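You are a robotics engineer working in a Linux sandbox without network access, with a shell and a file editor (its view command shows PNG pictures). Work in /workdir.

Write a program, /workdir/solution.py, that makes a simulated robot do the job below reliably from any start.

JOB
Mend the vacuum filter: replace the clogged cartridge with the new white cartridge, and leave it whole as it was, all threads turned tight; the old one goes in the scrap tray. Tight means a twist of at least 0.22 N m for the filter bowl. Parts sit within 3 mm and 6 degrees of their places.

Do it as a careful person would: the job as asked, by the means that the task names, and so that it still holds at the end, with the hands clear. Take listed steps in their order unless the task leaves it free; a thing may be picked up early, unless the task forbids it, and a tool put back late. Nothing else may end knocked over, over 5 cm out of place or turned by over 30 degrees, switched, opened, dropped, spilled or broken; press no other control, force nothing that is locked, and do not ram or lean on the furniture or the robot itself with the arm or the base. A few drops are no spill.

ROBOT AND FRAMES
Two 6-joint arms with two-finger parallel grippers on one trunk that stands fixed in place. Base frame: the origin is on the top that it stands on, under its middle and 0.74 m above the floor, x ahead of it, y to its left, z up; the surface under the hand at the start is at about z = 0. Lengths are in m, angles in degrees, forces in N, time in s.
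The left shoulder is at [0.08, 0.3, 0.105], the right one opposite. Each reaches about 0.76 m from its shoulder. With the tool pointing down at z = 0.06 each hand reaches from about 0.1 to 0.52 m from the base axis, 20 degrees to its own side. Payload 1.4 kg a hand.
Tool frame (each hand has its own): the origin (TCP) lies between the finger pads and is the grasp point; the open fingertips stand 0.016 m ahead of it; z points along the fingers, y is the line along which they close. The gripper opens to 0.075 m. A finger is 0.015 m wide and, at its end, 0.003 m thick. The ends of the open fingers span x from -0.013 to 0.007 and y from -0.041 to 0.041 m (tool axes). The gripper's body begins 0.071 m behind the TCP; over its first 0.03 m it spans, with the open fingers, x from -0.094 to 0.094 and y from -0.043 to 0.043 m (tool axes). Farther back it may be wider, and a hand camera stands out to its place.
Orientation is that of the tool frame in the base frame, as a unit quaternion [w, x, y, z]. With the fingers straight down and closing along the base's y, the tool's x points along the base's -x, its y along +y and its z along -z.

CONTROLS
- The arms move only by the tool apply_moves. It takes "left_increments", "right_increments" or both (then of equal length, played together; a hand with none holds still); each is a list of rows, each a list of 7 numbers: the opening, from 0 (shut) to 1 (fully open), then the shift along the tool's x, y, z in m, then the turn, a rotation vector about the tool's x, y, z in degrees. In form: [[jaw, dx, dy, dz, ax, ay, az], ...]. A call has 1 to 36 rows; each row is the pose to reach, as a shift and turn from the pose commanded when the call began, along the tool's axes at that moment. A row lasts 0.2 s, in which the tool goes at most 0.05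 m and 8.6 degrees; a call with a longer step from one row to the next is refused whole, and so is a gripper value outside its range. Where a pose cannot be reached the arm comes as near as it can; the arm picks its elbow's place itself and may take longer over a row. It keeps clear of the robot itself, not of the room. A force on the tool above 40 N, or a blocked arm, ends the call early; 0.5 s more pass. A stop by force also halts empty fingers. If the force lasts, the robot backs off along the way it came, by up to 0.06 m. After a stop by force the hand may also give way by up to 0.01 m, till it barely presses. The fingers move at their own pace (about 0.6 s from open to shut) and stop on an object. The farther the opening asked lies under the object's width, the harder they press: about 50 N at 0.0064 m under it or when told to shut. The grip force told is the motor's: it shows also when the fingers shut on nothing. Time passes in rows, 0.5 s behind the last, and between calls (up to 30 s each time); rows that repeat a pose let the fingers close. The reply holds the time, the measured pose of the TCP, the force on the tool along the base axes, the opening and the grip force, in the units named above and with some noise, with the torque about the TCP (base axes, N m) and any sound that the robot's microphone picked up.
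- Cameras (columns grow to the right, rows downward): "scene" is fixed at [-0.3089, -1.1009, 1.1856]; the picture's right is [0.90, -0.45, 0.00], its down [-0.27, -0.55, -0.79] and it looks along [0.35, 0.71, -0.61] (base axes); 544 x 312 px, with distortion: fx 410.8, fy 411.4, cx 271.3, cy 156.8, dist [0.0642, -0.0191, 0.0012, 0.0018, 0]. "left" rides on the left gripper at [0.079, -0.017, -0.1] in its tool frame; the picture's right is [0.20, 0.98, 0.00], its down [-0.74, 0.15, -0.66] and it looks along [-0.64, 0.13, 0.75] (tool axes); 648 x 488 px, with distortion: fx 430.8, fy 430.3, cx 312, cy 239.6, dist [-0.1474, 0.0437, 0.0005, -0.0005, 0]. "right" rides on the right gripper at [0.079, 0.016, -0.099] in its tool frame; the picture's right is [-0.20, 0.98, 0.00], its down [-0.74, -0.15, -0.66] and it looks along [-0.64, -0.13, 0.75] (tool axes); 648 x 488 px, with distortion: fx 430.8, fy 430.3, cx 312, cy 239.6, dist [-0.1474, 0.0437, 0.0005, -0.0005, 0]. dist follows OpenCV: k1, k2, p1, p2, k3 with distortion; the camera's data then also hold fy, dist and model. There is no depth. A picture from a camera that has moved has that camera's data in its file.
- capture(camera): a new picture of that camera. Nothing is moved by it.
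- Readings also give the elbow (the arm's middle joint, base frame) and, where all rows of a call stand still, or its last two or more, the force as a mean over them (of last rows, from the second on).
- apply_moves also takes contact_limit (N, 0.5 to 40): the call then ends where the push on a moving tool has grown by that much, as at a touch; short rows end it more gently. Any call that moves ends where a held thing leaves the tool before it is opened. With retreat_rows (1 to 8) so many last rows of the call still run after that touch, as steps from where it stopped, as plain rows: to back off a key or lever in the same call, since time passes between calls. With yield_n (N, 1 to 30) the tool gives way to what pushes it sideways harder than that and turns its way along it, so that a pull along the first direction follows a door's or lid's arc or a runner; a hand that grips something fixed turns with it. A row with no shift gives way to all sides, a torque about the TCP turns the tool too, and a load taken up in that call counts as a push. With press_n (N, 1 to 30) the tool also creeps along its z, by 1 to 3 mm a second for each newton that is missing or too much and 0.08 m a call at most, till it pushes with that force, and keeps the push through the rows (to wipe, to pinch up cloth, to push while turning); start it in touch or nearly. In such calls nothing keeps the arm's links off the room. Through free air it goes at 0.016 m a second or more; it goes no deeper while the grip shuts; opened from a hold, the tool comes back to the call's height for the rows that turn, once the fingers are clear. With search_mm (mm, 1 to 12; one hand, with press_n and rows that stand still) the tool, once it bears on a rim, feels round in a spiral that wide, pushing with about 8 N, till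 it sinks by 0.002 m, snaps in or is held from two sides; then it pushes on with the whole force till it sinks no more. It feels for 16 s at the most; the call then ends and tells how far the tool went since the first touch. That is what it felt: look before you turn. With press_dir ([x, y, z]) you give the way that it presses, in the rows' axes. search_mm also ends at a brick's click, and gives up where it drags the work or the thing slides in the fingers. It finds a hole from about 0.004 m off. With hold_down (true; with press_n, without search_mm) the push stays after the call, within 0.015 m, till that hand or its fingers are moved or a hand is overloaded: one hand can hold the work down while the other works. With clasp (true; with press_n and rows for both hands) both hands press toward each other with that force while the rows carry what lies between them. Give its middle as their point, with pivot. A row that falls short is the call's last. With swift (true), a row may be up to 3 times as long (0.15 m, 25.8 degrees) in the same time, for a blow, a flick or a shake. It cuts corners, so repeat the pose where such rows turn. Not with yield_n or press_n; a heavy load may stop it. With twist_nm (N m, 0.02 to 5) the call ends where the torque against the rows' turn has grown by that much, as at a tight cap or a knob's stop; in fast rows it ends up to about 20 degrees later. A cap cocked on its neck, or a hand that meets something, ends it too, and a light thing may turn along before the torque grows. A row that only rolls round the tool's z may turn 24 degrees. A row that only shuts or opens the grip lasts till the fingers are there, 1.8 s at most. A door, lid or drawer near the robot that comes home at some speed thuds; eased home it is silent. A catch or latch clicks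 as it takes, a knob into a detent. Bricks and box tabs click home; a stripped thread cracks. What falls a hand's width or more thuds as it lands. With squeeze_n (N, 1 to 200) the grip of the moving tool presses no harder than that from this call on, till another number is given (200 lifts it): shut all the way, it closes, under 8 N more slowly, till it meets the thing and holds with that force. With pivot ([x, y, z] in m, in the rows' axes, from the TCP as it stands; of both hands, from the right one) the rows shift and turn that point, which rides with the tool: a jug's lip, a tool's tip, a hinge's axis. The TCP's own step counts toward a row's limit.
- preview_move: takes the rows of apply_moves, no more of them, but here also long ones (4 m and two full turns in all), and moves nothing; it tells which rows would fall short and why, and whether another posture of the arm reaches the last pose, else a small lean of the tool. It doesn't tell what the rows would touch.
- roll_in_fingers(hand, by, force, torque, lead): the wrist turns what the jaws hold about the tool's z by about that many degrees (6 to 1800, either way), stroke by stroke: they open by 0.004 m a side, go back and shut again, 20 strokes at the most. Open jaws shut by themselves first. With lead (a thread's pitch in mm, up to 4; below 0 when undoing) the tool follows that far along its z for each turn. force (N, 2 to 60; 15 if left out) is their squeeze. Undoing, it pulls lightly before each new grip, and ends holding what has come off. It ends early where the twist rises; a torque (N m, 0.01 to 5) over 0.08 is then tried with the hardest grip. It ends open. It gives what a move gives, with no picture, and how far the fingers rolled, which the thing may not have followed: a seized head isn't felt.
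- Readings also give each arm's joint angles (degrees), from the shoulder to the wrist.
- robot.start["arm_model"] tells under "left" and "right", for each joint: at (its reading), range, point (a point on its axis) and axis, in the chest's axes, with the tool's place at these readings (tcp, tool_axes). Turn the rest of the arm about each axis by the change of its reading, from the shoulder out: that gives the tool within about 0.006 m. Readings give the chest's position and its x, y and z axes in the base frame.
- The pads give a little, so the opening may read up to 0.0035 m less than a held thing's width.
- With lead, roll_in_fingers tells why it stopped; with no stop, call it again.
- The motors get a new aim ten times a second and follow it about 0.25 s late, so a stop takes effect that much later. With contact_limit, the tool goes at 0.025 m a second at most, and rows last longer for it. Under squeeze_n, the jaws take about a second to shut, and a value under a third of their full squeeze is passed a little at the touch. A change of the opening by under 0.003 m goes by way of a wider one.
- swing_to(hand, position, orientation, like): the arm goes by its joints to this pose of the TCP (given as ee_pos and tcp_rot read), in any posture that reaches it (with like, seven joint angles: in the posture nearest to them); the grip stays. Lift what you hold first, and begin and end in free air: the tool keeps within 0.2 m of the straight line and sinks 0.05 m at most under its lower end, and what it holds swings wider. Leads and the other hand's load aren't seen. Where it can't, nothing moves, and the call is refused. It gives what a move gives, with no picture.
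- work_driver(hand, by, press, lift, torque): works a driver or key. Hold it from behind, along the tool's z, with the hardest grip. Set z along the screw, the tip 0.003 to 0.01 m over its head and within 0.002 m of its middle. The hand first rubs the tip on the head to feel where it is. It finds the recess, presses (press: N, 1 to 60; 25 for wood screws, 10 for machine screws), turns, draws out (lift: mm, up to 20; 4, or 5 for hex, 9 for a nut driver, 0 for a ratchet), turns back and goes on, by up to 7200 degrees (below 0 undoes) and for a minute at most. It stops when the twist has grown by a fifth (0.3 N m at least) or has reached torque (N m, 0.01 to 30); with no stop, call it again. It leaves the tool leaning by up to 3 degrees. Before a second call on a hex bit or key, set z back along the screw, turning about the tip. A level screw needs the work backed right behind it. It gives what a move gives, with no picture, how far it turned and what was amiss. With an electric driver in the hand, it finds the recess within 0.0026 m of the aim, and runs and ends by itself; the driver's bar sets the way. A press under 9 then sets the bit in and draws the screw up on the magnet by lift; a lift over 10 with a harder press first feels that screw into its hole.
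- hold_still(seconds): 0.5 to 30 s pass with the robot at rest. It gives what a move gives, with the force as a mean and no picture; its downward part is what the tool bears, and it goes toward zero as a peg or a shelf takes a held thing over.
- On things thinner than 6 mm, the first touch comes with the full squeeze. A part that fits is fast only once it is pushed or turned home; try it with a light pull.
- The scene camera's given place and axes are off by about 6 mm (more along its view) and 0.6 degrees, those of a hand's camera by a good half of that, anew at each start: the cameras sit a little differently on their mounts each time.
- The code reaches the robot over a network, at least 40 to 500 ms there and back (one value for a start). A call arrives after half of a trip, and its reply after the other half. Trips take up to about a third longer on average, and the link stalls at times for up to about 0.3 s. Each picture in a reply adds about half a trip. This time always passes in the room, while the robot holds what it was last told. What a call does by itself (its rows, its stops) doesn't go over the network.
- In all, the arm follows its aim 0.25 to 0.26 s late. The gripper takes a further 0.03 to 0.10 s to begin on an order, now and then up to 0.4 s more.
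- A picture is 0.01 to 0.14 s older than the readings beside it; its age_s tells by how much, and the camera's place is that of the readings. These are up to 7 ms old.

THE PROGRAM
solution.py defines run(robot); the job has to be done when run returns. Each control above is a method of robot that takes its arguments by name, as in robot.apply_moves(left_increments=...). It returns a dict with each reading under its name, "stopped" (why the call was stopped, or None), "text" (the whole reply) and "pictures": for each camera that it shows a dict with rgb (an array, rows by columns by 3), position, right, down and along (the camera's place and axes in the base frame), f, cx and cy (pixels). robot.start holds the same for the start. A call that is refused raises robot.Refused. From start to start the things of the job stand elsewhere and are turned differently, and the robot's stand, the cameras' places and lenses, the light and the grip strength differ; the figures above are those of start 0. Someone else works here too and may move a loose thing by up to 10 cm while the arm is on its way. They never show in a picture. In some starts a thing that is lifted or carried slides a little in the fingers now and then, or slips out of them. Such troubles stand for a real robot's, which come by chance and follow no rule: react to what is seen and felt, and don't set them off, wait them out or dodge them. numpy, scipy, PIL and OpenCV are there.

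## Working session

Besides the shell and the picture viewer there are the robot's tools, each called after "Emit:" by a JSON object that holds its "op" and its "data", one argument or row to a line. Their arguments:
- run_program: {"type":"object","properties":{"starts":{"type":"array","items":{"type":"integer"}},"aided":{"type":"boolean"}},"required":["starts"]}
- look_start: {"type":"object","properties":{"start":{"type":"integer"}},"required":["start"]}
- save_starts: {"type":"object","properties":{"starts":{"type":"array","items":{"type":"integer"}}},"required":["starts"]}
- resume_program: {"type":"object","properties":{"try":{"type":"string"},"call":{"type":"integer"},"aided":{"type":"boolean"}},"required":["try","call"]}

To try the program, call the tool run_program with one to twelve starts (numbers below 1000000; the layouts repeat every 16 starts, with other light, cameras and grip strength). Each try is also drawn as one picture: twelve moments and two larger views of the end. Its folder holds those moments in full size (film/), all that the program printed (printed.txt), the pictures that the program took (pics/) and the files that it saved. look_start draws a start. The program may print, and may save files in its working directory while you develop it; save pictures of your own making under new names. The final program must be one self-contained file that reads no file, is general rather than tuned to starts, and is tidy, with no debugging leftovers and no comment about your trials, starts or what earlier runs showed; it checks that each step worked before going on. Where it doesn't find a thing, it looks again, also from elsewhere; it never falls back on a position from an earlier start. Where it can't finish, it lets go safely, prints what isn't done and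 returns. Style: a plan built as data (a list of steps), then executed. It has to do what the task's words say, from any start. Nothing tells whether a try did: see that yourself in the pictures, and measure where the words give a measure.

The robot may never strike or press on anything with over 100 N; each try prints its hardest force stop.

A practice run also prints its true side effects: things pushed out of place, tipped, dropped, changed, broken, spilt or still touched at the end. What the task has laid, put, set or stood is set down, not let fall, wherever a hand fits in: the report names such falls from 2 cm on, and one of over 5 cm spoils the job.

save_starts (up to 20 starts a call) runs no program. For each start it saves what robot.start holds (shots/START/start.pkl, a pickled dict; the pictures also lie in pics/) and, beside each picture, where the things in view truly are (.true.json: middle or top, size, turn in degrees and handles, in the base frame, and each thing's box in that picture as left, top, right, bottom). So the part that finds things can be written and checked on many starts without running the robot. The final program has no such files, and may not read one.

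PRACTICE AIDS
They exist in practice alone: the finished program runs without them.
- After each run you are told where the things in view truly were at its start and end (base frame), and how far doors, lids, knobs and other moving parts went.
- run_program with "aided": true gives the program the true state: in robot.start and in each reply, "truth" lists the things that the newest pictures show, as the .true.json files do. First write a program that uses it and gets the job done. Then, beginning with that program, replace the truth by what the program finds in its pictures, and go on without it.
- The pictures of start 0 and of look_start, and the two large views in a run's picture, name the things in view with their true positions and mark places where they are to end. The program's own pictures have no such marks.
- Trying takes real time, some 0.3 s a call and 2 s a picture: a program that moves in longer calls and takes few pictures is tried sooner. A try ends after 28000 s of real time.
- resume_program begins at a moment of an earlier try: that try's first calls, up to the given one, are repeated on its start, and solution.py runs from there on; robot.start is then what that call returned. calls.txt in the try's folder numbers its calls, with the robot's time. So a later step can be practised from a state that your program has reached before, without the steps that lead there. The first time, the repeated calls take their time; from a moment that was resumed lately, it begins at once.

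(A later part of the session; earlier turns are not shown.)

View /workdir/pics/scenes0.png

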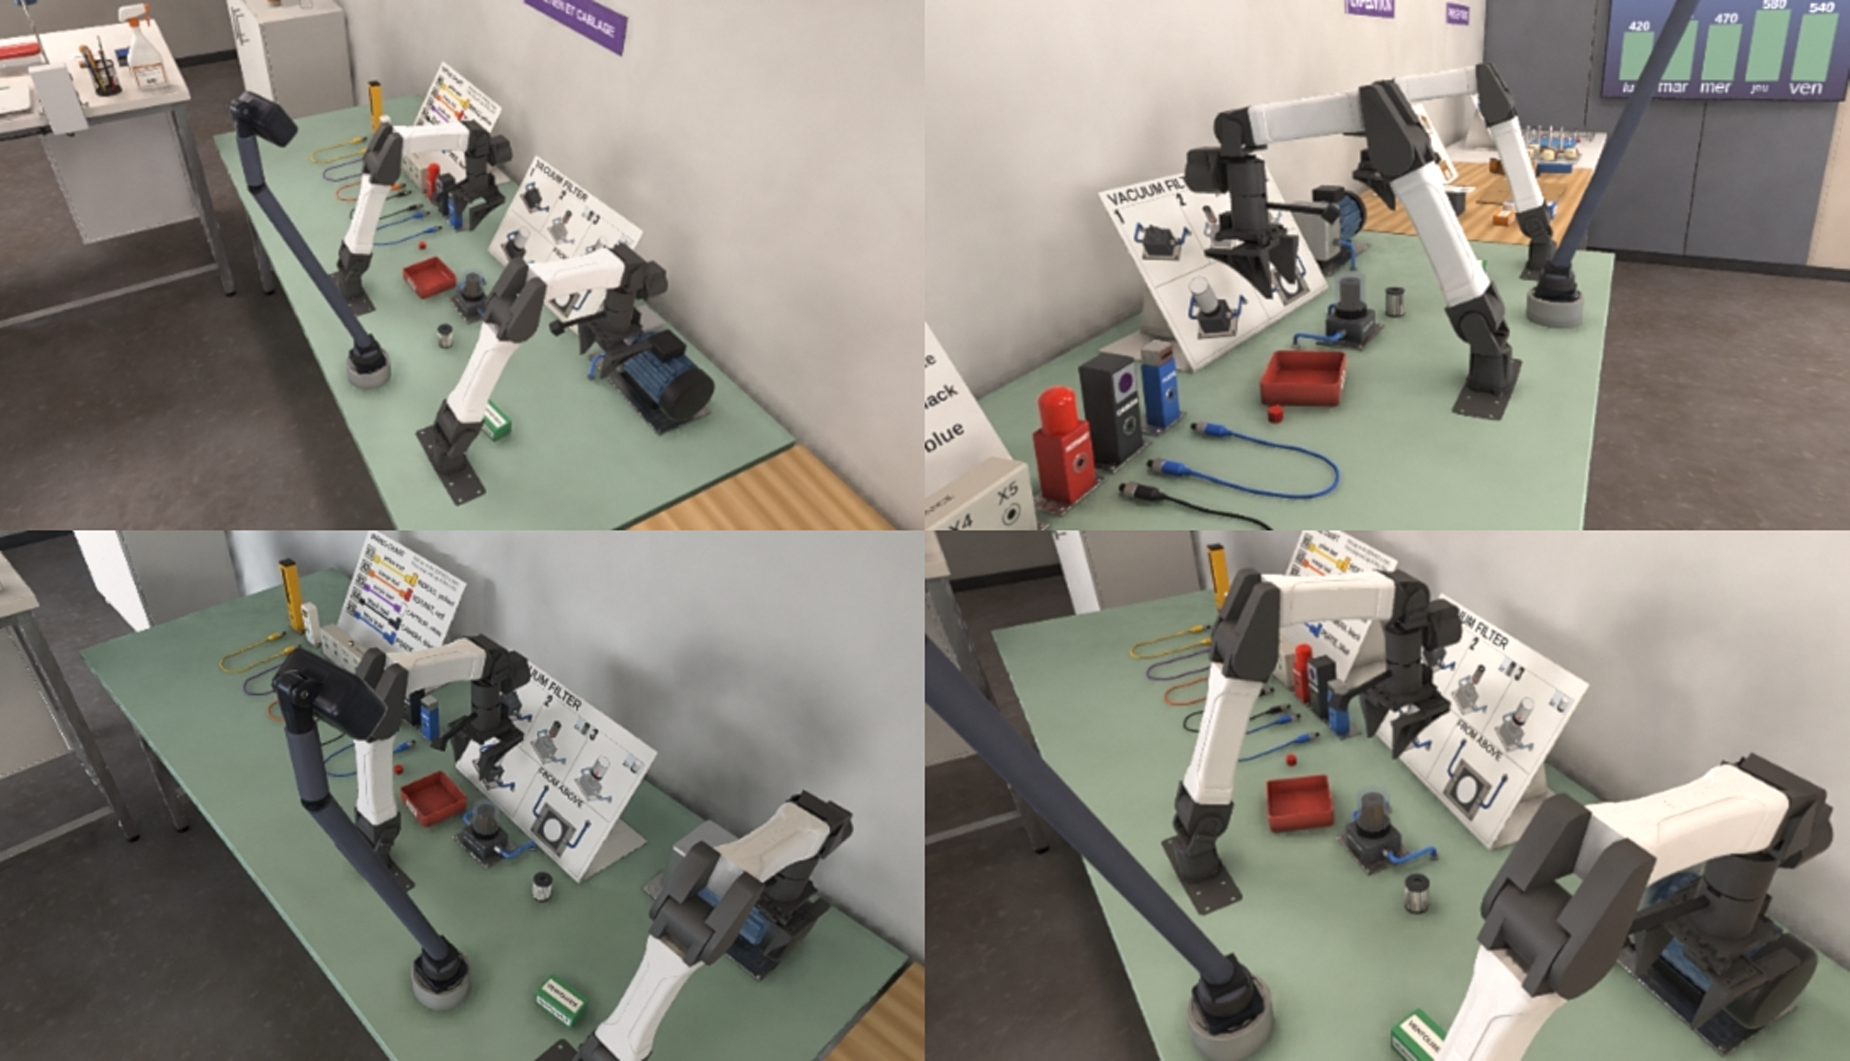

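View /workdir/pics/scenes1.png

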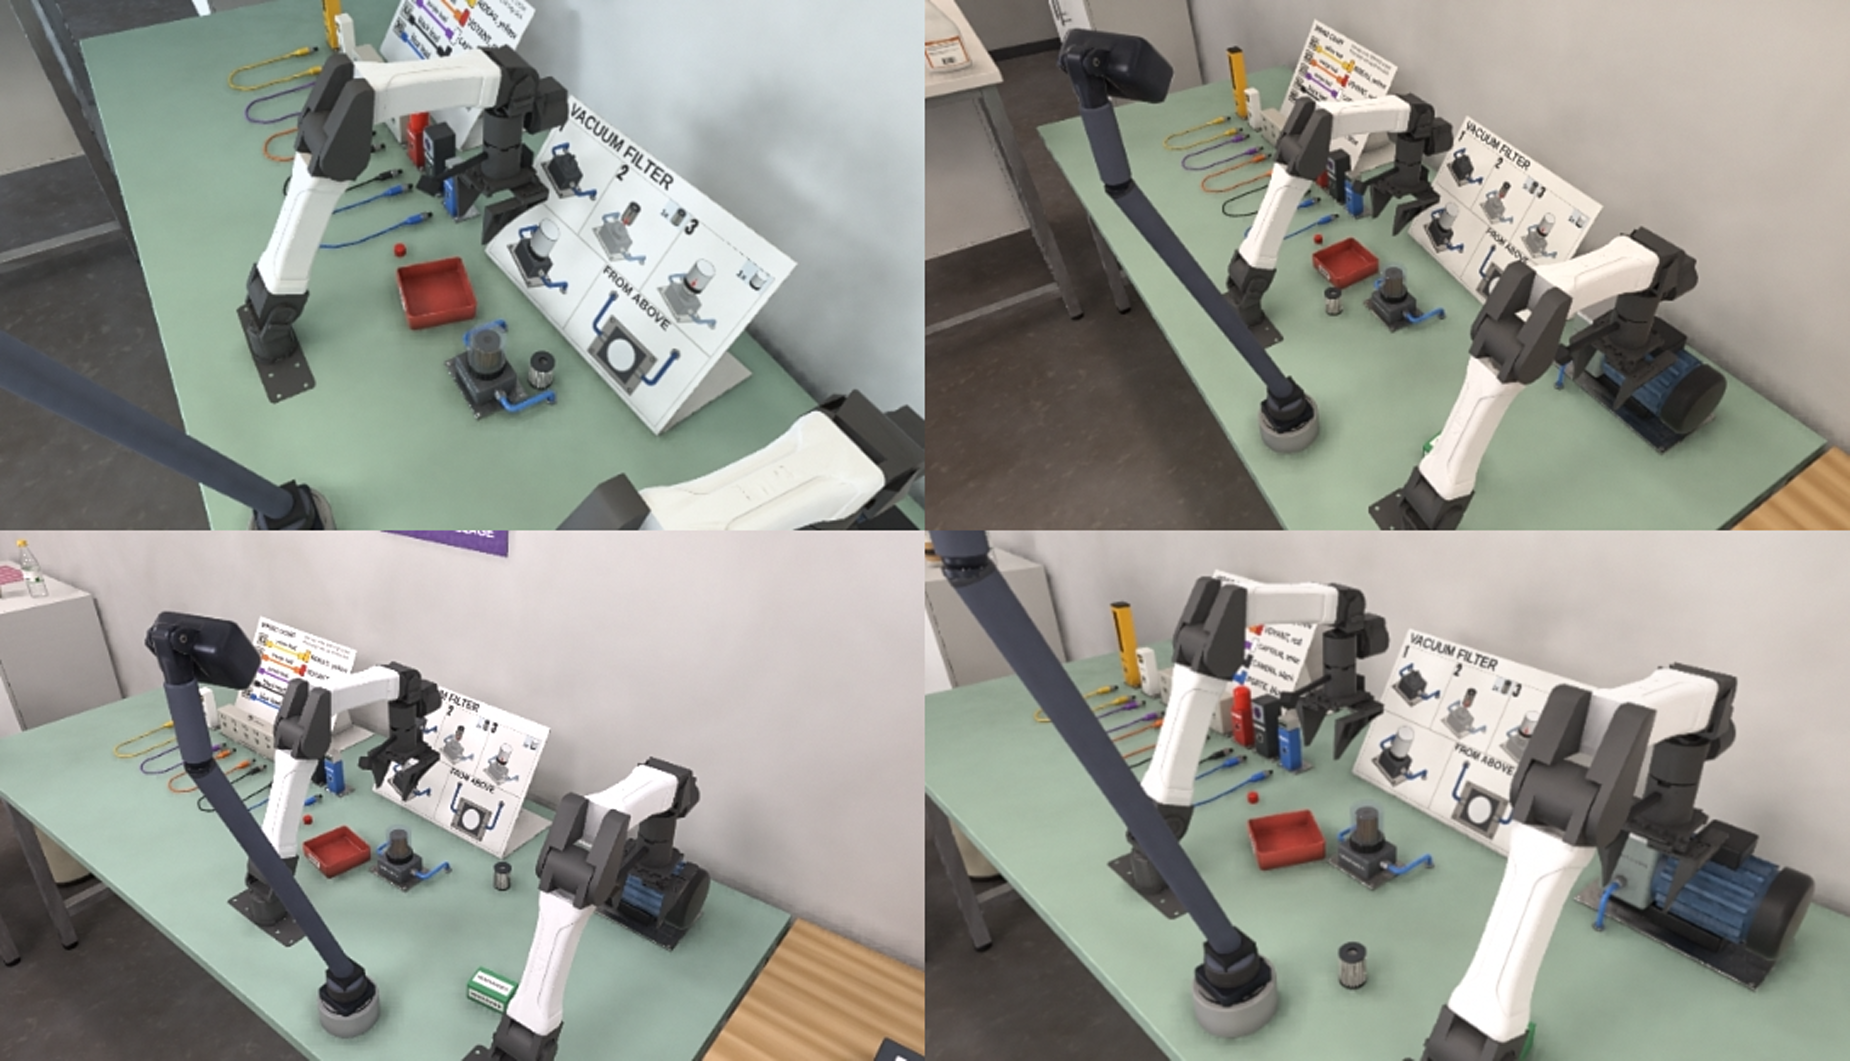

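View /workdir/pics/scenes2.png

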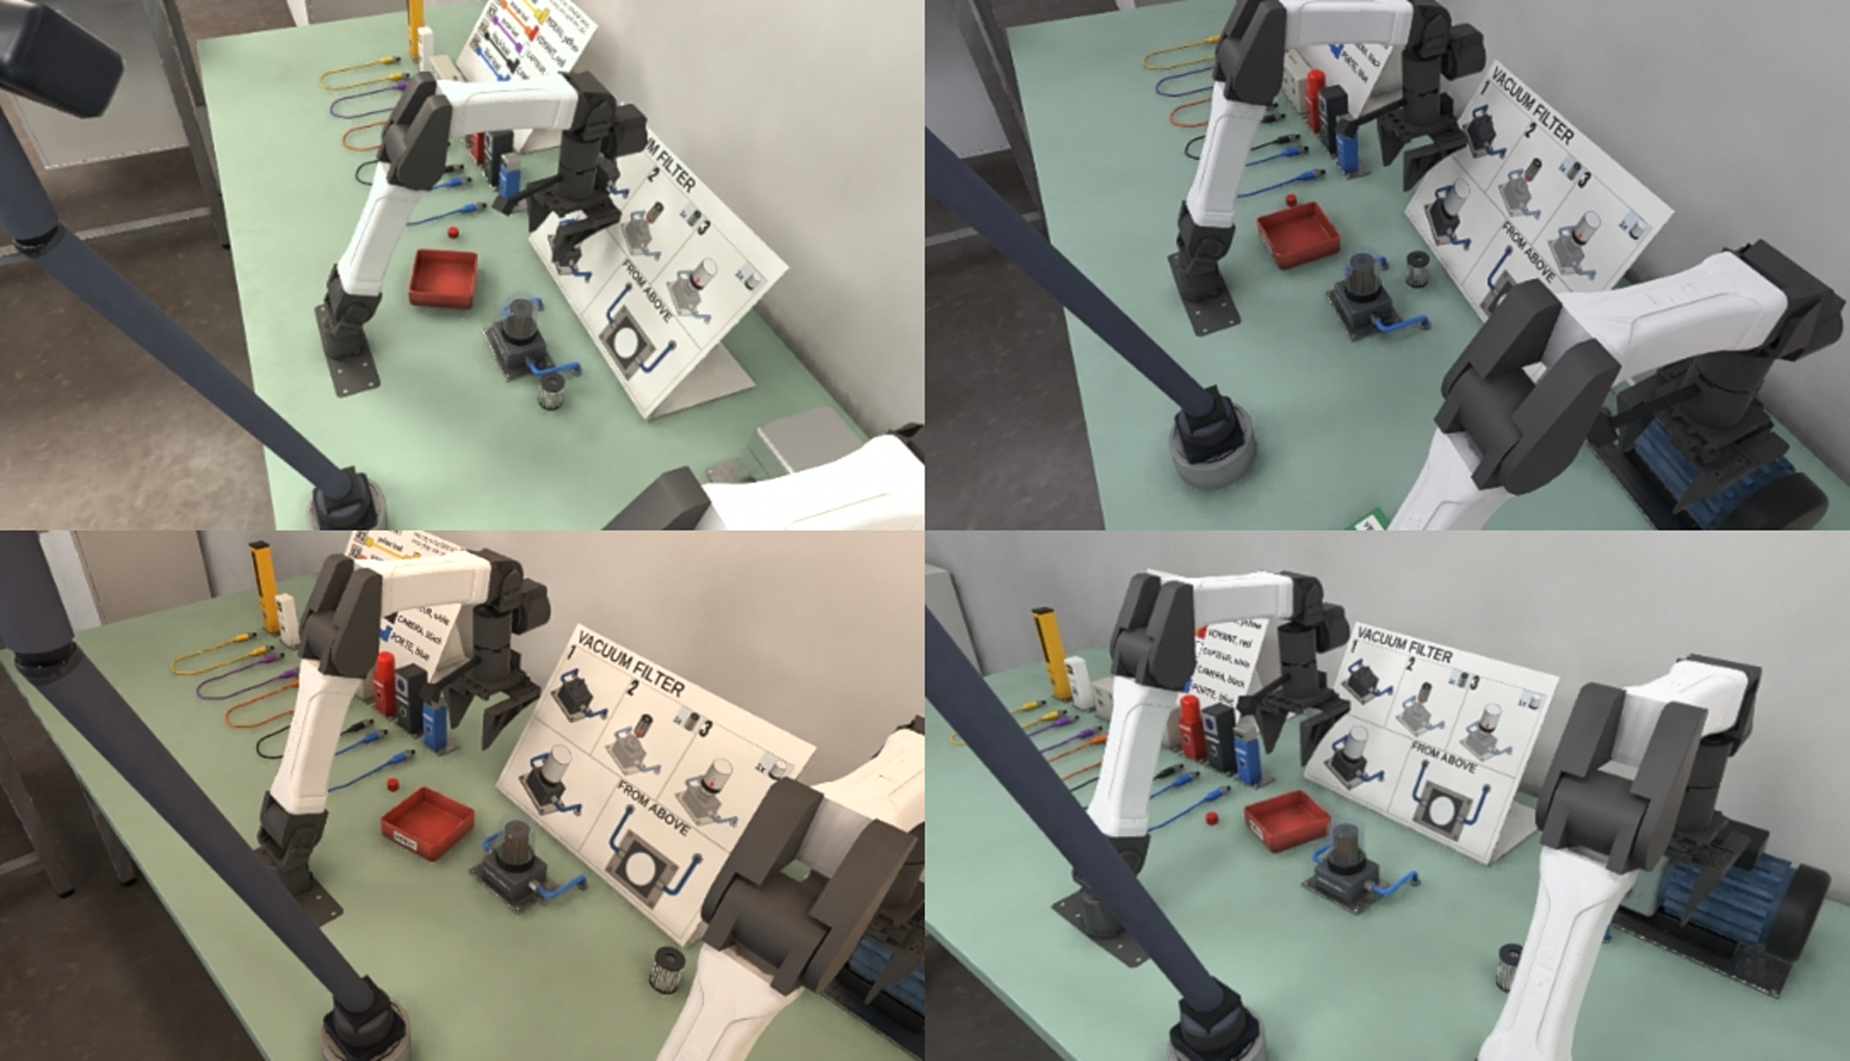

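View /workdir/pics/scenes3.png

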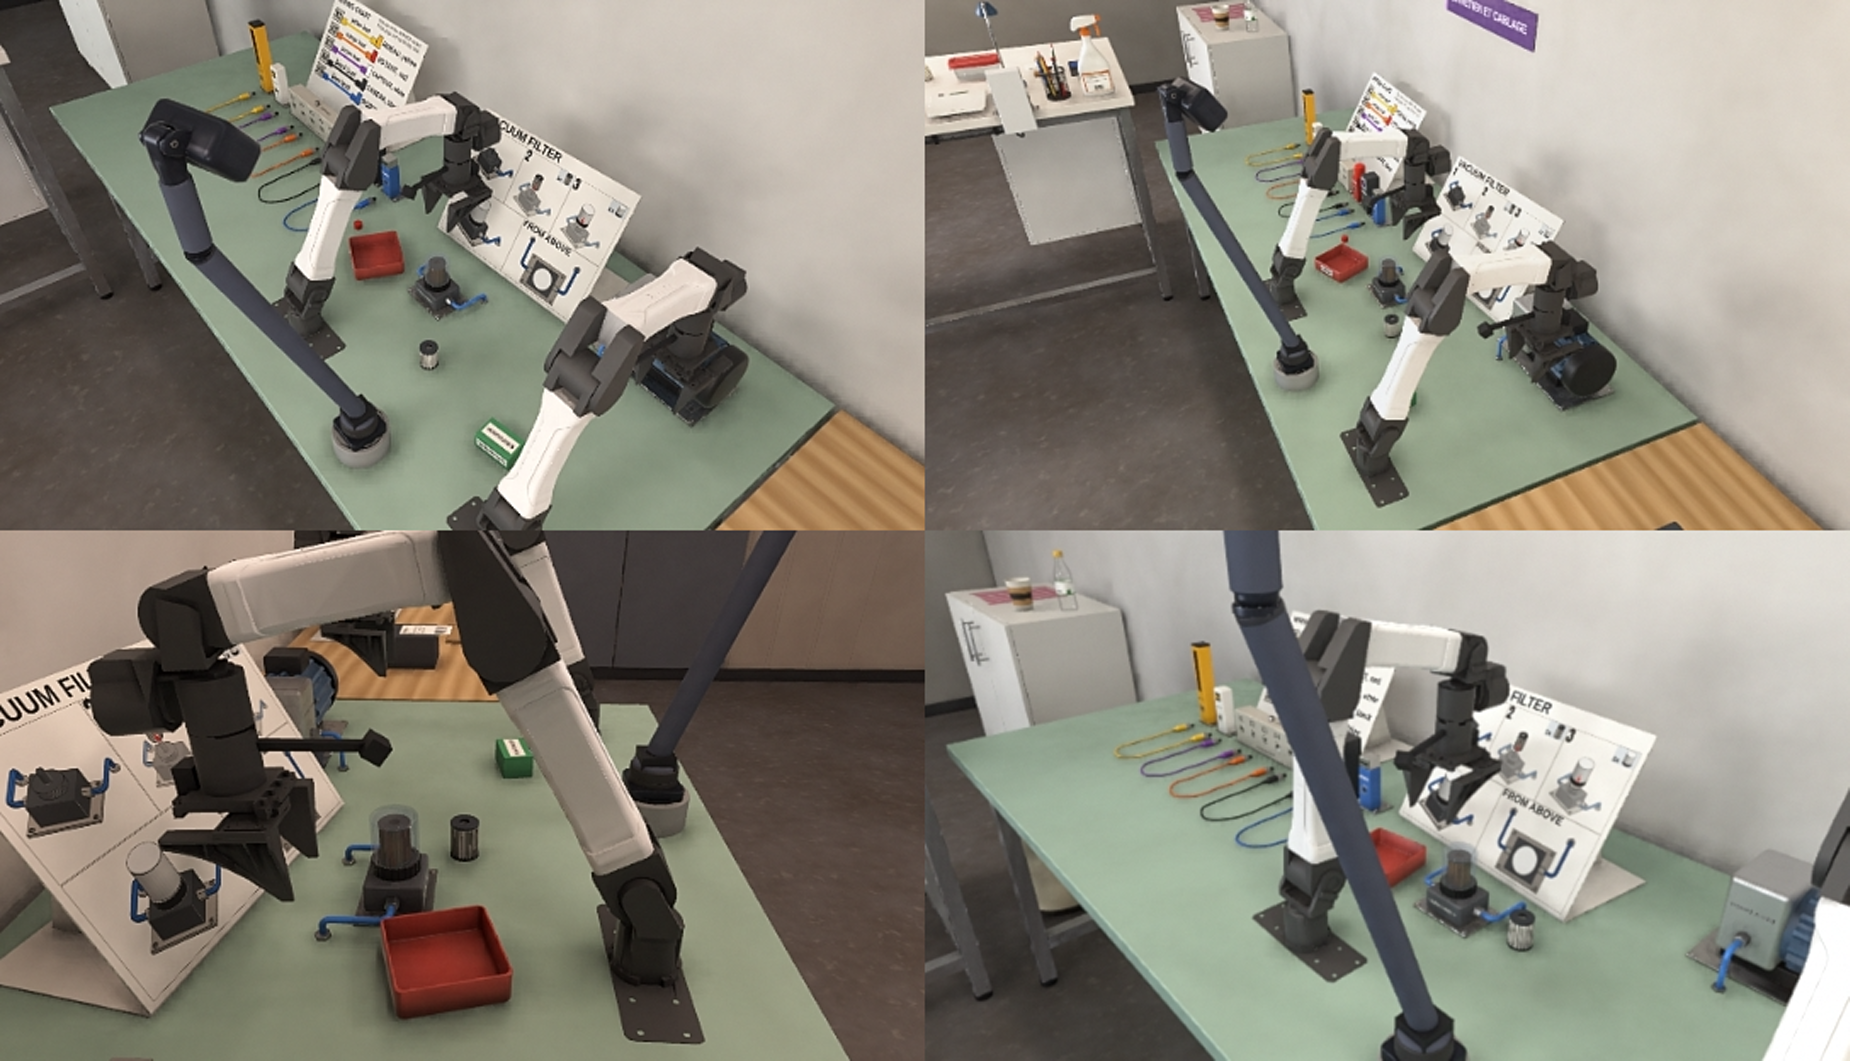

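```bash
mkdir -p /workdir/dev; cd /workdir; cat > dev/kin.py <<'E'
import numpy as np, pickle
from scipy.spatial.transform import Rotation as Rot
from scipy.optimize import least_squares
class Model:
    def __init__(s,m,chest=(0,0,0.1049)):
        s.at=np.array(m['at']); s.rng=np.array(m['range']); s.pt=np.array(m['point'])+chest; s.ax=np.array(m['axis'])
        s.tcp=np.array(m['tcp'])+chest; s.R=np.array(m['tool_axes']).T
        s.R=Rot.from_matrix(s.R).as_matrix()
        s.idx=[0,1,3,4,5,6]
    def fk(s,q):
        R=np.eye(3); t=np.zeros(3)
        for i in s.idx:
            a=s.ax[i]/np.linalg.norm(s.ax[i])
            Ri=Rot.from_rotvec(a*np.radians(q[i]-s.at[i])).as_matrix()
            ti=s.pt[i]-Ri@s.pt[i]
            t=R@ti+t; R=R@Ri
        return R@s.tcp+t, R@s.R
    def ik(s,p,R,q0=None):
        q0=s.at.copy() if q0 is None else np.array(q0,float)
        def f(x):
            q=q0.copy(); q[s.idx]=x
            pp,RR=s.fk(q)
            return np.r_[(pp-p)*1000,np.degrees(Rot.from_matrix(RR@R.T).as_rotvec())]
        lo,hi=s.rng[s.idx].T
        r=least_squares(f,np.clip(q0[s.idx],lo+.1,hi-.1),bounds=(lo,hi))
        q=q0.copy(); q[s.idx]=r.x
        return q,np.linalg.norm(r.fun)
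def down(yaw,pitch=0):
    return Rot.from_euler('z',yaw,degrees=True).as_matrix()@Rot.from_euler('y',-pitch,degrees=True).as_matrix()@np.diag([-1.,1,-1])
if __name__=='__main__':
    d=pickle.load(open('shots/0/start.pkl','rb'))
    M=Model(d['arm_model']['left'])
    for z in [0.03,0.06,0.1,0.15,0.18,0.2,0.22,0.25,0.3]:
        row=[]
        for r in [0.1,0.15,0.2,0.25,0.3,0.35,0.4,0.45,0.48,0.5,0.52,0.55]:
            q,e=M.ik(np.array([0.06+r,0.3,z]),down(0))
            row.append(f'{r}:'+(f'{q[4]:.0f}' if e<0.5 else f'x{e:.0f}'))
        print(z,' '.join(row))
E
python3 dev/kin.py
```

```text
0.03 0.1:60 0.15:55 0.2:53 0.25:54 0.3:57 0.35:61 0.4:69 0.45:82 0.48:x4 0.5:x8 0.52:x13 0.55:x20
0.06 0.1:68 0.15:63 0.2:61 0.25:61 0.3:63 0.35:68 0.4:75 0.45:x1 0.48:x7 0.5:x11 0.52:x15 0.55:x22
0.1 0.1:77 0.15:72 0.2:70 0.25:70 0.3:72 0.35:76 0.4:85 0.45:x6 0.48:x11 0.5:x15 0.52:x19 0.55:x26
0.15 0.1:88 0.15:84 0.2:81 0.25:81 0.3:83 0.35:88 0.4:x6 0.45:x13 0.48:x18 0.5:x21 0.52:x25 0.55:x31
0.18 0.1:x13 0.15:x4 0.2:88 0.25:88 0.3:x2 0.35:x6 0.4:x11 0.45:x17 0.48:x22 0.5:x26 0.52:x29 0.55:x35
0.2 0.1:x20 0.15:x10 0.2:x6 0.25:x5 0.3:x7 0.35:x10 0.4:x14 0.45:x20 0.48:x25 0.5:x29 0.52:x32 0.55:x38
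0.22 0.1:x26 0.15:x16 0.2:x12 0.25:x10 0.3:x11 0.35:x14 0.4:x18 0.45:x24 0.48:x28 0.5:x32 0.52:x35 0.55:x41
0.25 0.1:x34 0.15:x25 0.2:x19 0.25:x17 0.3:x17 0.35:x20 0.4:x23 0.45:x29 0.48:x33 0.5:x37 0.52:x40 0.55:x45
0.3 0.1:x45 0.15:x37 0.2:x31 0.25:x28 0.3:x28 0.35:x29 0.4:x33 0.45:x38 0.48:x42 0.5:x45 0.52:x48 0.55:x53
```

```bash
cd /workdir; cat > dev/base0.py <<'E'
import numpy as np, pickle, cv2, os, sys, time
from scipy.spatial.transform import Rotation as Rot
def down(yaw,pitch=0):
    return Rot.from_euler('z',yaw,degrees=True).as_matrix()@Rot.from_euler('y',-pitch,degrees=True).as_matrix()@np.diag([-1.,1,-1])
class H:
    def __init__(s,robot,side):
        s.robot=robot; s.side=side; s.r=robot.start; s.jaw=1.0; s.log=[]
    def pose(s):
        q=s.r[s.side+'_tcp_rot']
        return np.array(s.r[s.side+'_ee_pos']),Rot.from_quat([q[1],q[2],q[3],q[0]]).as_matrix()
    def show(s,tag=''):
        p,R=s.pose(); r=s.r; k=s.side
        print(tag,'t',r['time'],'p',p,'z',np.round(R[:,2],3),'yaw %.1f'%np.degrees(np.arctan2(-R[1,0],-R[0,0])),'F',r[k+'_wrist_force'],'T',r[k+'_torque'],'w',r[k+'_grip_width'],r[k+'_grasp_force'],'q',r[k+'_joint angles'],'stop',r['stopped'])
    def rel(s,d,rv=(0,0,0),step=0.03,astep=7,hold=0,**kw):
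        d=np.array(d,float); rv=np.array(rv,float)
        n=int(max(1,np.ceil(np.linalg.norm(d)/step),np.ceil(np.linalg.norm(rv)/astep)))
        rows=[[s.jaw,*(d*(i+1)/n),*(rv*(i+1)/n)] for i in range(n)]
        rows+= [rows[-1]]*hold
        s.r=s.robot.apply_moves(**{s.side+'_increments':[[float(v) for v in r] for r in rows]},**kw)
        return s.r
    def go(s,p,R,it=1,**kw):
        for i in range(it):
            p0,R0=s.pose()
            s.rel(R0.T@(np.array(p)-p0),np.degrees(Rot.from_matrix(R0.T@R).as_rotvec()),**kw)
        return s.r
    def grip(s,j,**kw):
        s.jaw=j; return s.rel((0,0,0),**kw)
    def pic(s,cam=None):
        r=s.robot.capture(camera=cam or s.side)
        s.log.append(r)
        return r
E
cat dev/base0.py > solution.py; cat >> solution.py <<'E'
def run(robot):
    print(os.getcwd(), os.listdir('.'), os.path.exists('/workdir/dev/kin.py'), sys.version)
    print([a for a in dir(robot) if not a.startswith('_')])
    h=H(robot,'left')
    h.show('start')
    t={x['name']:x for x in robot.start['truth']} if isinstance(robot.start['truth'],list) else robot.start['truth']
    f=np.array(t['filter bowl']['centre']); w=np.array(t['white cartridge']['centre'])
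    h.go([0.33,0.3,0.16],down(0)); h.show()
    print(h.r.keys()); print(h.r['text'])
    for p,yaw,pitch in [((f[0]-0.03,f[1],0.165),0,0),((f[0],f[1],0.15),0,0),((f[0],f[1],0.15),-60,0),((f[0],f[1],0.15),60,0),((f[0]-0.08,f[1],0.15),0,0),((f[0]-0.08,f[1],0.12),0,0),((f[0]-0.06,f[1],0.2),0,45),((f[0]-0.06,f[1]+0.12,0.2),0,45),((w[0]-0.02,w[1],0.15),-30,0),((w[0],w[1],0.09),-30,0)]:
        h.go(p,down(yaw,pitch),it=2); h.show(str(p))
        r=h.pic()
    print(r.keys()); print(r['text']); print(r.get('truth'))
    h.pic('scene')
    pickle.dump(h.log,open('log.pkl','wb'))
E
```

```text
(no output)
```

Emit:
{"op": "run_program", "data": {
  "starts": [3],
  "aided": true
}}

```text
start 3: the program ran to its end; ended at 40 s after 32 calls; force stops 0; side effects: none; picture: runs/003_start3/film.png
truly, at the start (base frame, m): white cartridge middle [0.308, 0.053, 0.024], turned -168.0 degrees; filter bowl middle [0.32, 0.2, 0.074], turned -90.0 degrees; clogged cartridge middle [0.32, 0.2, 0.076], turned -90.0 degrees; scrap tray top [0.26, 0.352, 0.004], turned -111.0 degrees; leaflet middle [0.584, 0.296, 0.133], turned -94.0 degrees; scrap tray middle [0.26, 0.352, 0.018], turned -111.0 degrees; red cap middle [0.31, 0.495, 0.008], turned -180.0 degrees; suction cup pack middle [0.18, -0.16, 0.018], turned -80.0 degrees; blue plug middle [0.37, 0.554, 0.008], turned -90.0 degrees; blue lead middle [0.254, 0.598, 0.003]; blue plug middle [0.37, 0.642, 0.008], turned -90.0 degrees; black plug middle [0.37, 0.69, 0.008], turned -90.0 degrees
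truly, at the end (base frame, m): white cartridge middle [0.308, 0.053, 0.024], turned -168.0 degrees; filter bowl middle [0.32, 0.2, 0.074], turned -90.0 degrees; clogged cartridge middle [0.32, 0.2, 0.076], turned -90.0 degrees; scrap tray top [0.26, 0.352, 0.004], turned -111.0 degrees; suction cup pack middle [0.18, -0.16, 0.018], turned -80.0 degrees; scrap tray middle [0.26, 0.352, 0.018], turned -111.0 degrees; leaflet middle [0.584, 0.296, 0.133], turned -94.0 degrees
5) t 17.1 p [0.3204 0.2002 0.1515] z [-0.     0.004 -1.   ] yaw 60.0 F [-2.0, -0.1, -0.4] T [0.02, 0.01, -0.02] w 0.0752 0.1 q [12.5, 3.9, 0.0, 94.5, 81.6, 90.3, 72.5] stop None
(np.float64(0.24), np.float64(0.2), 0.15) t 21.4 p [0.2393 0.1996 0.1497] z [ 0.     0.002 -1.   ] yaw -0.2 F [1.4, -0.4, 0.3] T [0.0, -0.01, 0.0] w 0.0752 0.0 q [24.3, -5.6, 0.0, 104.3, 81.4, 90.1, 24.1] stop None
(np.float64(0.24), np.float64(0.2), 0.12) t 24.0 p [0.2397 0.2004 0.119 ] z [ 0.006 -0.002 -1.   ] yaw -0.1 F [0.1, -0.1, 0.7] T [-0.02, 0.05, 0.02] w 0.0752 0.0 q [24.0, -6.2, 0.0, 111.7, 74.2, 90.0, 24.0] stop None
(np.float64(0.26), np.float64(0.2), 0.2) t 27.9 p [0.2604 0.2013 0.1999] z [ 0.709  0.004 -0.705] yaw 0.0 F [0.6, -0.7, 1.1] T [0.06, 0.02, -0.01] w 0.0752 0.1 q [41.1, -34.8, 0.0, 118.6, 59.3, 118.0, 31.7] stop None
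(np.float64(0.26), np.float64(0.32), 0.2) t 31.1 p [0.2607 0.3213 0.2008] z [ 0.706  0.003 -0.708] yaw 0.6 F [-0.3, -2.1, -1.6] T [-0.02, -0.04, 0.03] w 0.0752 0.1 q [-10.5, -44.0, 0.0, 122.5, 57.0, 82.7, -7.1] stop None
(np.float64(0.288), np.float64(0.053), 0.15) t 35.6 p [0.2881 0.0525 0.1508] z [-0.005  0.003 -1.   ] yaw -30.1 F [-3.8, 2.1, -2.5] T [0.01, -0.05, 0.03] w 0.0752 0.0 q [45.3, 25.1, 0.0, 67.9, 87.2, 89.9, 15.3] stop None
(np.float64(0.308), np.float64(0.053), 0.09) t 38.6 p [0.3083 0.0541 0.0912] z [ 0.004 -0.001 -1.   ] yaw -29.9 F [-3.0, 2.3, -1.1] T [0.01, -0.04, 0.01] w 0.0752 0.1 q [43.1, 26.9, 0.0, 78.8, 74.1, 90.0, 13.2] stop None
dict_keys(['stopped', 'text', 'taken', 'truth', 'pictures'])
taken
[{'name': 'white cartridge', 'centre': [0.308, 0.053, 0.024], 'size': [0.036, 0.036, 0.048], 'yaw': -168.0, 'tilt': 0, 'foot_top_z': [0.0, 0.048]}, {'name': 'filter bowl', 'centre': [0.32, 0.2, 0.074], 'size': [0.054, 0.053, 0.068], 'yaw': -90.0, 'tilt': 0, 'foot_top_z': [0.04, 0.108]}, {'name': 'clogged cartridge', 'centre': [0.32, 0.2, 0.076], 'size': [0.036, 0.036, 0.048], 'yaw': -90.0, 'tilt': 0, 'foot_top_z': [0.052, 0.1]}, {'name': 'scrap tray', 'top': [0.26, 0.352, 0.004], 'size': [0.1, 0.1], 'yaw': -111.0}, {'name': 'suction cup pack', 'centre': [0.18, -0.16, 0.018], 'size': [0.075, 0.046, 0.036], 'yaw': -80.0, 'tilt': 0, 'foot_top_z': [0.0, 0.036]}, {'name': 'scrap tray', 'centre': [0.26, 0.352, 0.018], 'size': [0.11, 0.11, 0.035], 'yaw': -111.0, 'tilt': 0, 'foot_top_z': [0.0, 0.035]}, {'name': 'leaflet', 'centre': [0.584, 0.296, 0.133], 'size': [0.42, 0.193, 0.265], 'yaw': -94.0, 'tilt': 0, 'foot_top_z': [0.0, 0.265]}]
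```

```bash
cd /workdir; ls -R runs/003_start3 | head -70; head -c 3500 runs/003_start3/printed.txt; cat runs/003_start3/calls.txt | head -20
```

```text
runs/003_start3:
calls.txt
film
film.png
log.pkl
pics
printed.txt
solution.py

runs/003_start3/film:
00_0s.png
01_6s.png
02_6s.png
03_11s.png
04_17s.png
05_23s.png
06_23s.png
07_28s.png
08_35s.png
09_39s.png
10_39s.png
11_40s.png

runs/003_start3/pics:
000_left.json
000_left.png
000_right.json
000_right.png
000_scene.json
000_scene.png
004_left.json
004_left.png
008_left.json
008_left.png
012_left.json
012_left.png
016_left.json
016_left.png
019_left.json
019_left.png
023_left.json
023_left.png
026_left.json
026_left.png
030_left.json
030_left.png
034_left.json
034_left.png
037_left.json
037_left.png
038_scene.json
038_scene.png
/workdir/runs/003_start3 ['.link', 'solution.py', 'printed.txt', 'pics'] True 3.13.15 (main, Aug  5 2026, 12:25:43) [GCC 15.3.0]
['Refused', 'start']
start t 0.0 p [0.397  0.2977 0.1313] z [-0.006 -0.002 -1.   ] yaw 0.1 F [-1.5, 0.2, 0.1] T [-0.01, -0.01, -0.01] w 0.0752 0.0 q [0.3, 24.9, 0.0, 72.7, 82.7, 89.9, 0.4] stop None
 t 1.3 p [0.3311 0.2985 0.1603] z [ 0.    -0.004 -1.   ] yaw 0.1 F [5.5, -1.4, 2.6] T [-0.03, -0.02, 0.0] w 0.0752 0.0 q [0.2, 10.0, 0.0, 85.7, 84.4, 89.8, 0.4] stop None
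dict_keys(['stopped', 'text', 'time', 'left_ee_pos', 'left_tcp_rot', 'left_wrist_force', 'left_torque', 'left_grip_width', 'left_grasp_force', 'left_joint angles', 'left_elbow', 'right_ee_pos', 'right_tcp_rot', 'right_wrist_force', 'right_torque', 'right_grip_width', 'right_grasp_force', 'right_joint angles', 'right_elbow', "left joints allow a turn about the tool's z of", 'chest position', 'chest axes', 'truth', 'pictures'])
time: 1.3
left_ee_pos: [0.3311, 0.2985, 0.1603]
left_tcp_rot: [0.0, -0.001, 1.0, -0.002]
left_wrist_force: [5.5, -1.4, 2.6]
left_torque: [-0.03, -0.02, 0.0]
left_grip_width: 0.0752
left_grasp_force: 0.0
left_joint angles: [0.2, 10.0, 0.0, 85.7, 84.4, 89.8, 0.4]
left_elbow: [0.1272, 0.2984, 0.3646]
right_ee_pos: [0.3979, -0.298, 0.1307]
right_tcp_rot: [0.001, -0.004, 1.0, 0.002]
right_wrist_force: [0.2, -0.9, 0.1]
right_torque: [-0.02, 0.01, 0.0]
right_grip_width: 0.0749
right_grasp_force: 0.0
right_joint angles: [0.3, 24.8, 0.0, 72.9, 82.2, 89.8, -0.2]
right_elbow: [0.1913, -0.3005, 0.3436]
left joints allow a turn about the tool's z of: [120.0, -120.0]
chest position: [-0.0001, 0.0, 0.1049]
chest axes: [[1.0, 0.0, 0.0], [0.0, 1.0, 0.0], [0.0, 0.0, 1.0]]
(np.float64(0.29000000000000004), np.float64(0.2), 0.165) t 4.0 p [0.2897 0.2003 0.1647] z [ 0.     0.004 -1.   ] yaw -0.0 F [0.9, -1.1, -0.3] T [-0.08, -0.01, -0.01] w 0.0752 0.0 q [20.1, 4.8, 0.0, 90.6, 84.7, 90.3, 20.2] stop None
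(np.float64(0.32), np.float64(0.2), 0.15) t 6.8 p [0.3197 0.2002 0.1498] z [-0.004  0.    -1.   ] yaw -0.0 F [1.4, -0.6, 1.6] T [0.0, 0.05, 0.05] w 0.0752 0.1 q [18.2, 10.8, 0.0, 87.1, 82.3, 89.9, 18.1] stop None
(np.float64(0.32), np.float64(0.2), 0.15) t 11.1 p [0.3206 0.2    0.1495] z [-0.    -0.004 -1.   ] yaw -60.2 F [0.9, 0.7, -1.1] T [-0.06, -0.02, 0.03] w 0.0752 0.1 q [26.0, 9.3, 0.0, 88.9, 81.6, 89.8, -34.2] stop None
(np.float64(0.32), np.float64(0.2), 0.15) t 17.1 p [0.3204 0.2002 0.1515] z [-0.     0.004 -1.   ] yaw 60.0 F [-2.0, -0.1, -0.4] T [0.02, 0.01, -0.02] w 0.0752 0.1 q [12.5, 3.9, 0.0, 94.5, 81.6, 90.3, 72.5] stop None
(np.float64(0.24), np.float64(0.2), 0.15) t 21.4 p [0.2393 0.1996 0.1497] z [ 0.     0.002 -1.   ] yaw -0.2 F [1.4, -0.4, 0.3] T [0.0, -0.01, 0.0] w 0.0752 0.0 q [24.3, -5.6, 0.0, 104.3, 81.4, 90.1, 24.1] stop None
(np.float64(0.24), np.float64(0.2), 0.12) t 24.0 p [0.2397 0.2004 0.119 ] z [ 0.006 -0.002 -1.   ] yaw -0.1 F [0.1, -0.1, 0.7] T [-0.02, 0.05, 0.02] w 0.0752 0.0 q [24.0, -6.2, 0.0, 111.7, 74.2, 90.0, 24.0] stop None
(np.float64(0.26), np.float64(0.2), 0.2) t 27.9 p [0.2604 0.2013 0.1999] z [ 0.709  0.004 -0.705] yaw 0.0 F [0.6, -0.7, 1.1] T [0.06, 0.02, -0.01] w 0.0752 0.1 q [41.1, -34.8, 0.0, 118.6, 59.3, 118.0, 31.7] stop None
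(np.float64(0.26), np.float64(0.32), 0.2) t 31.1 p [0.2607 0.3213 0.2008] z [ 0.706  0.003 -0.708] yaw 0.6 F [-0.3, -2.1, -1.6] T [-0.02, -0.04, 0.03] w 0.0752 0.1 q [-10.5, -44.0, 0.0, 122.5, 57.0, 82.7, -7.1] stop None
(np.float64(0.288), np.float64(0.053), 0.15) t 35.6 p [1 1.3 s apply_moves
2 3.0 s apply_moves
3 4.0 s apply_moves
4 4.3 s capture
5 5.8 s apply_moves
6 6.8 s apply_moves
7 7.2 s capture
8 10.1 s apply_moves
9 11.1 s apply_moves
10 11.5 s capture
11 16.1 s apply_moves
12 17.1 s apply_moves
13 17.5 s capture
14 20.3 s apply_moves
15 21.4 s apply_moves
16 21.7 s capture
17 23.0 s apply_moves
18 24.0 s apply_moves
19 24.4 s capture
20 26.8 s apply_moves
```

```bash
cd /workdir; cat > dev/mont.py <<'E'
import sys,cv2,numpy as np,glob,os
out=sys.argv[1]; cols=int(sys.argv[2]); sc=float(sys.argv[3]); fs=sys.argv[4:]
ims=[]
for f in fs:
    im=cv2.imread(f)
    h,w=im.shape[:2]; k=min(648/w,488/h)*sc
    im=cv2.resize(im,None,fx=k,fy=k,interpolation=cv2.INTER_AREA if k<1 else cv2.INTER_CUBIC)
    c=np.zeros((int(488*sc)+1,int(648*sc)+1,3),np.uint8); c[:im.shape[0],:im.shape[1]]=im
    lab=f.replace('runs/','').replace('/pics','').replace('.png','')
    cv2.putText(c,lab,(4,14),0,0.45,(0,0,0),3); cv2.putText(c,lab,(4,14),0,0.45,(0,255,255),1); ims.append(c)
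while len(ims)%cols: ims.append(np.zeros_like(ims[0]))
cv2.imwrite(out,np.vstack([np.hstack(ims[i:i+cols]) for i in range(0,len(ims),cols)]))
E
P=runs/003_start3/pics; python3 dev/mont.py pics/m1.png 3 1 $P/004_left.png $P/008_left.png $P/012_left.png $P/016_left.png $P/019_left.png $P/023_left.png;  python3 dev/mont.py pics/m2.png 2 1.3 $P/026_left.png $P/030_left.png $P/034_left.png $P/037_left.png
```

```text
(no output)
```

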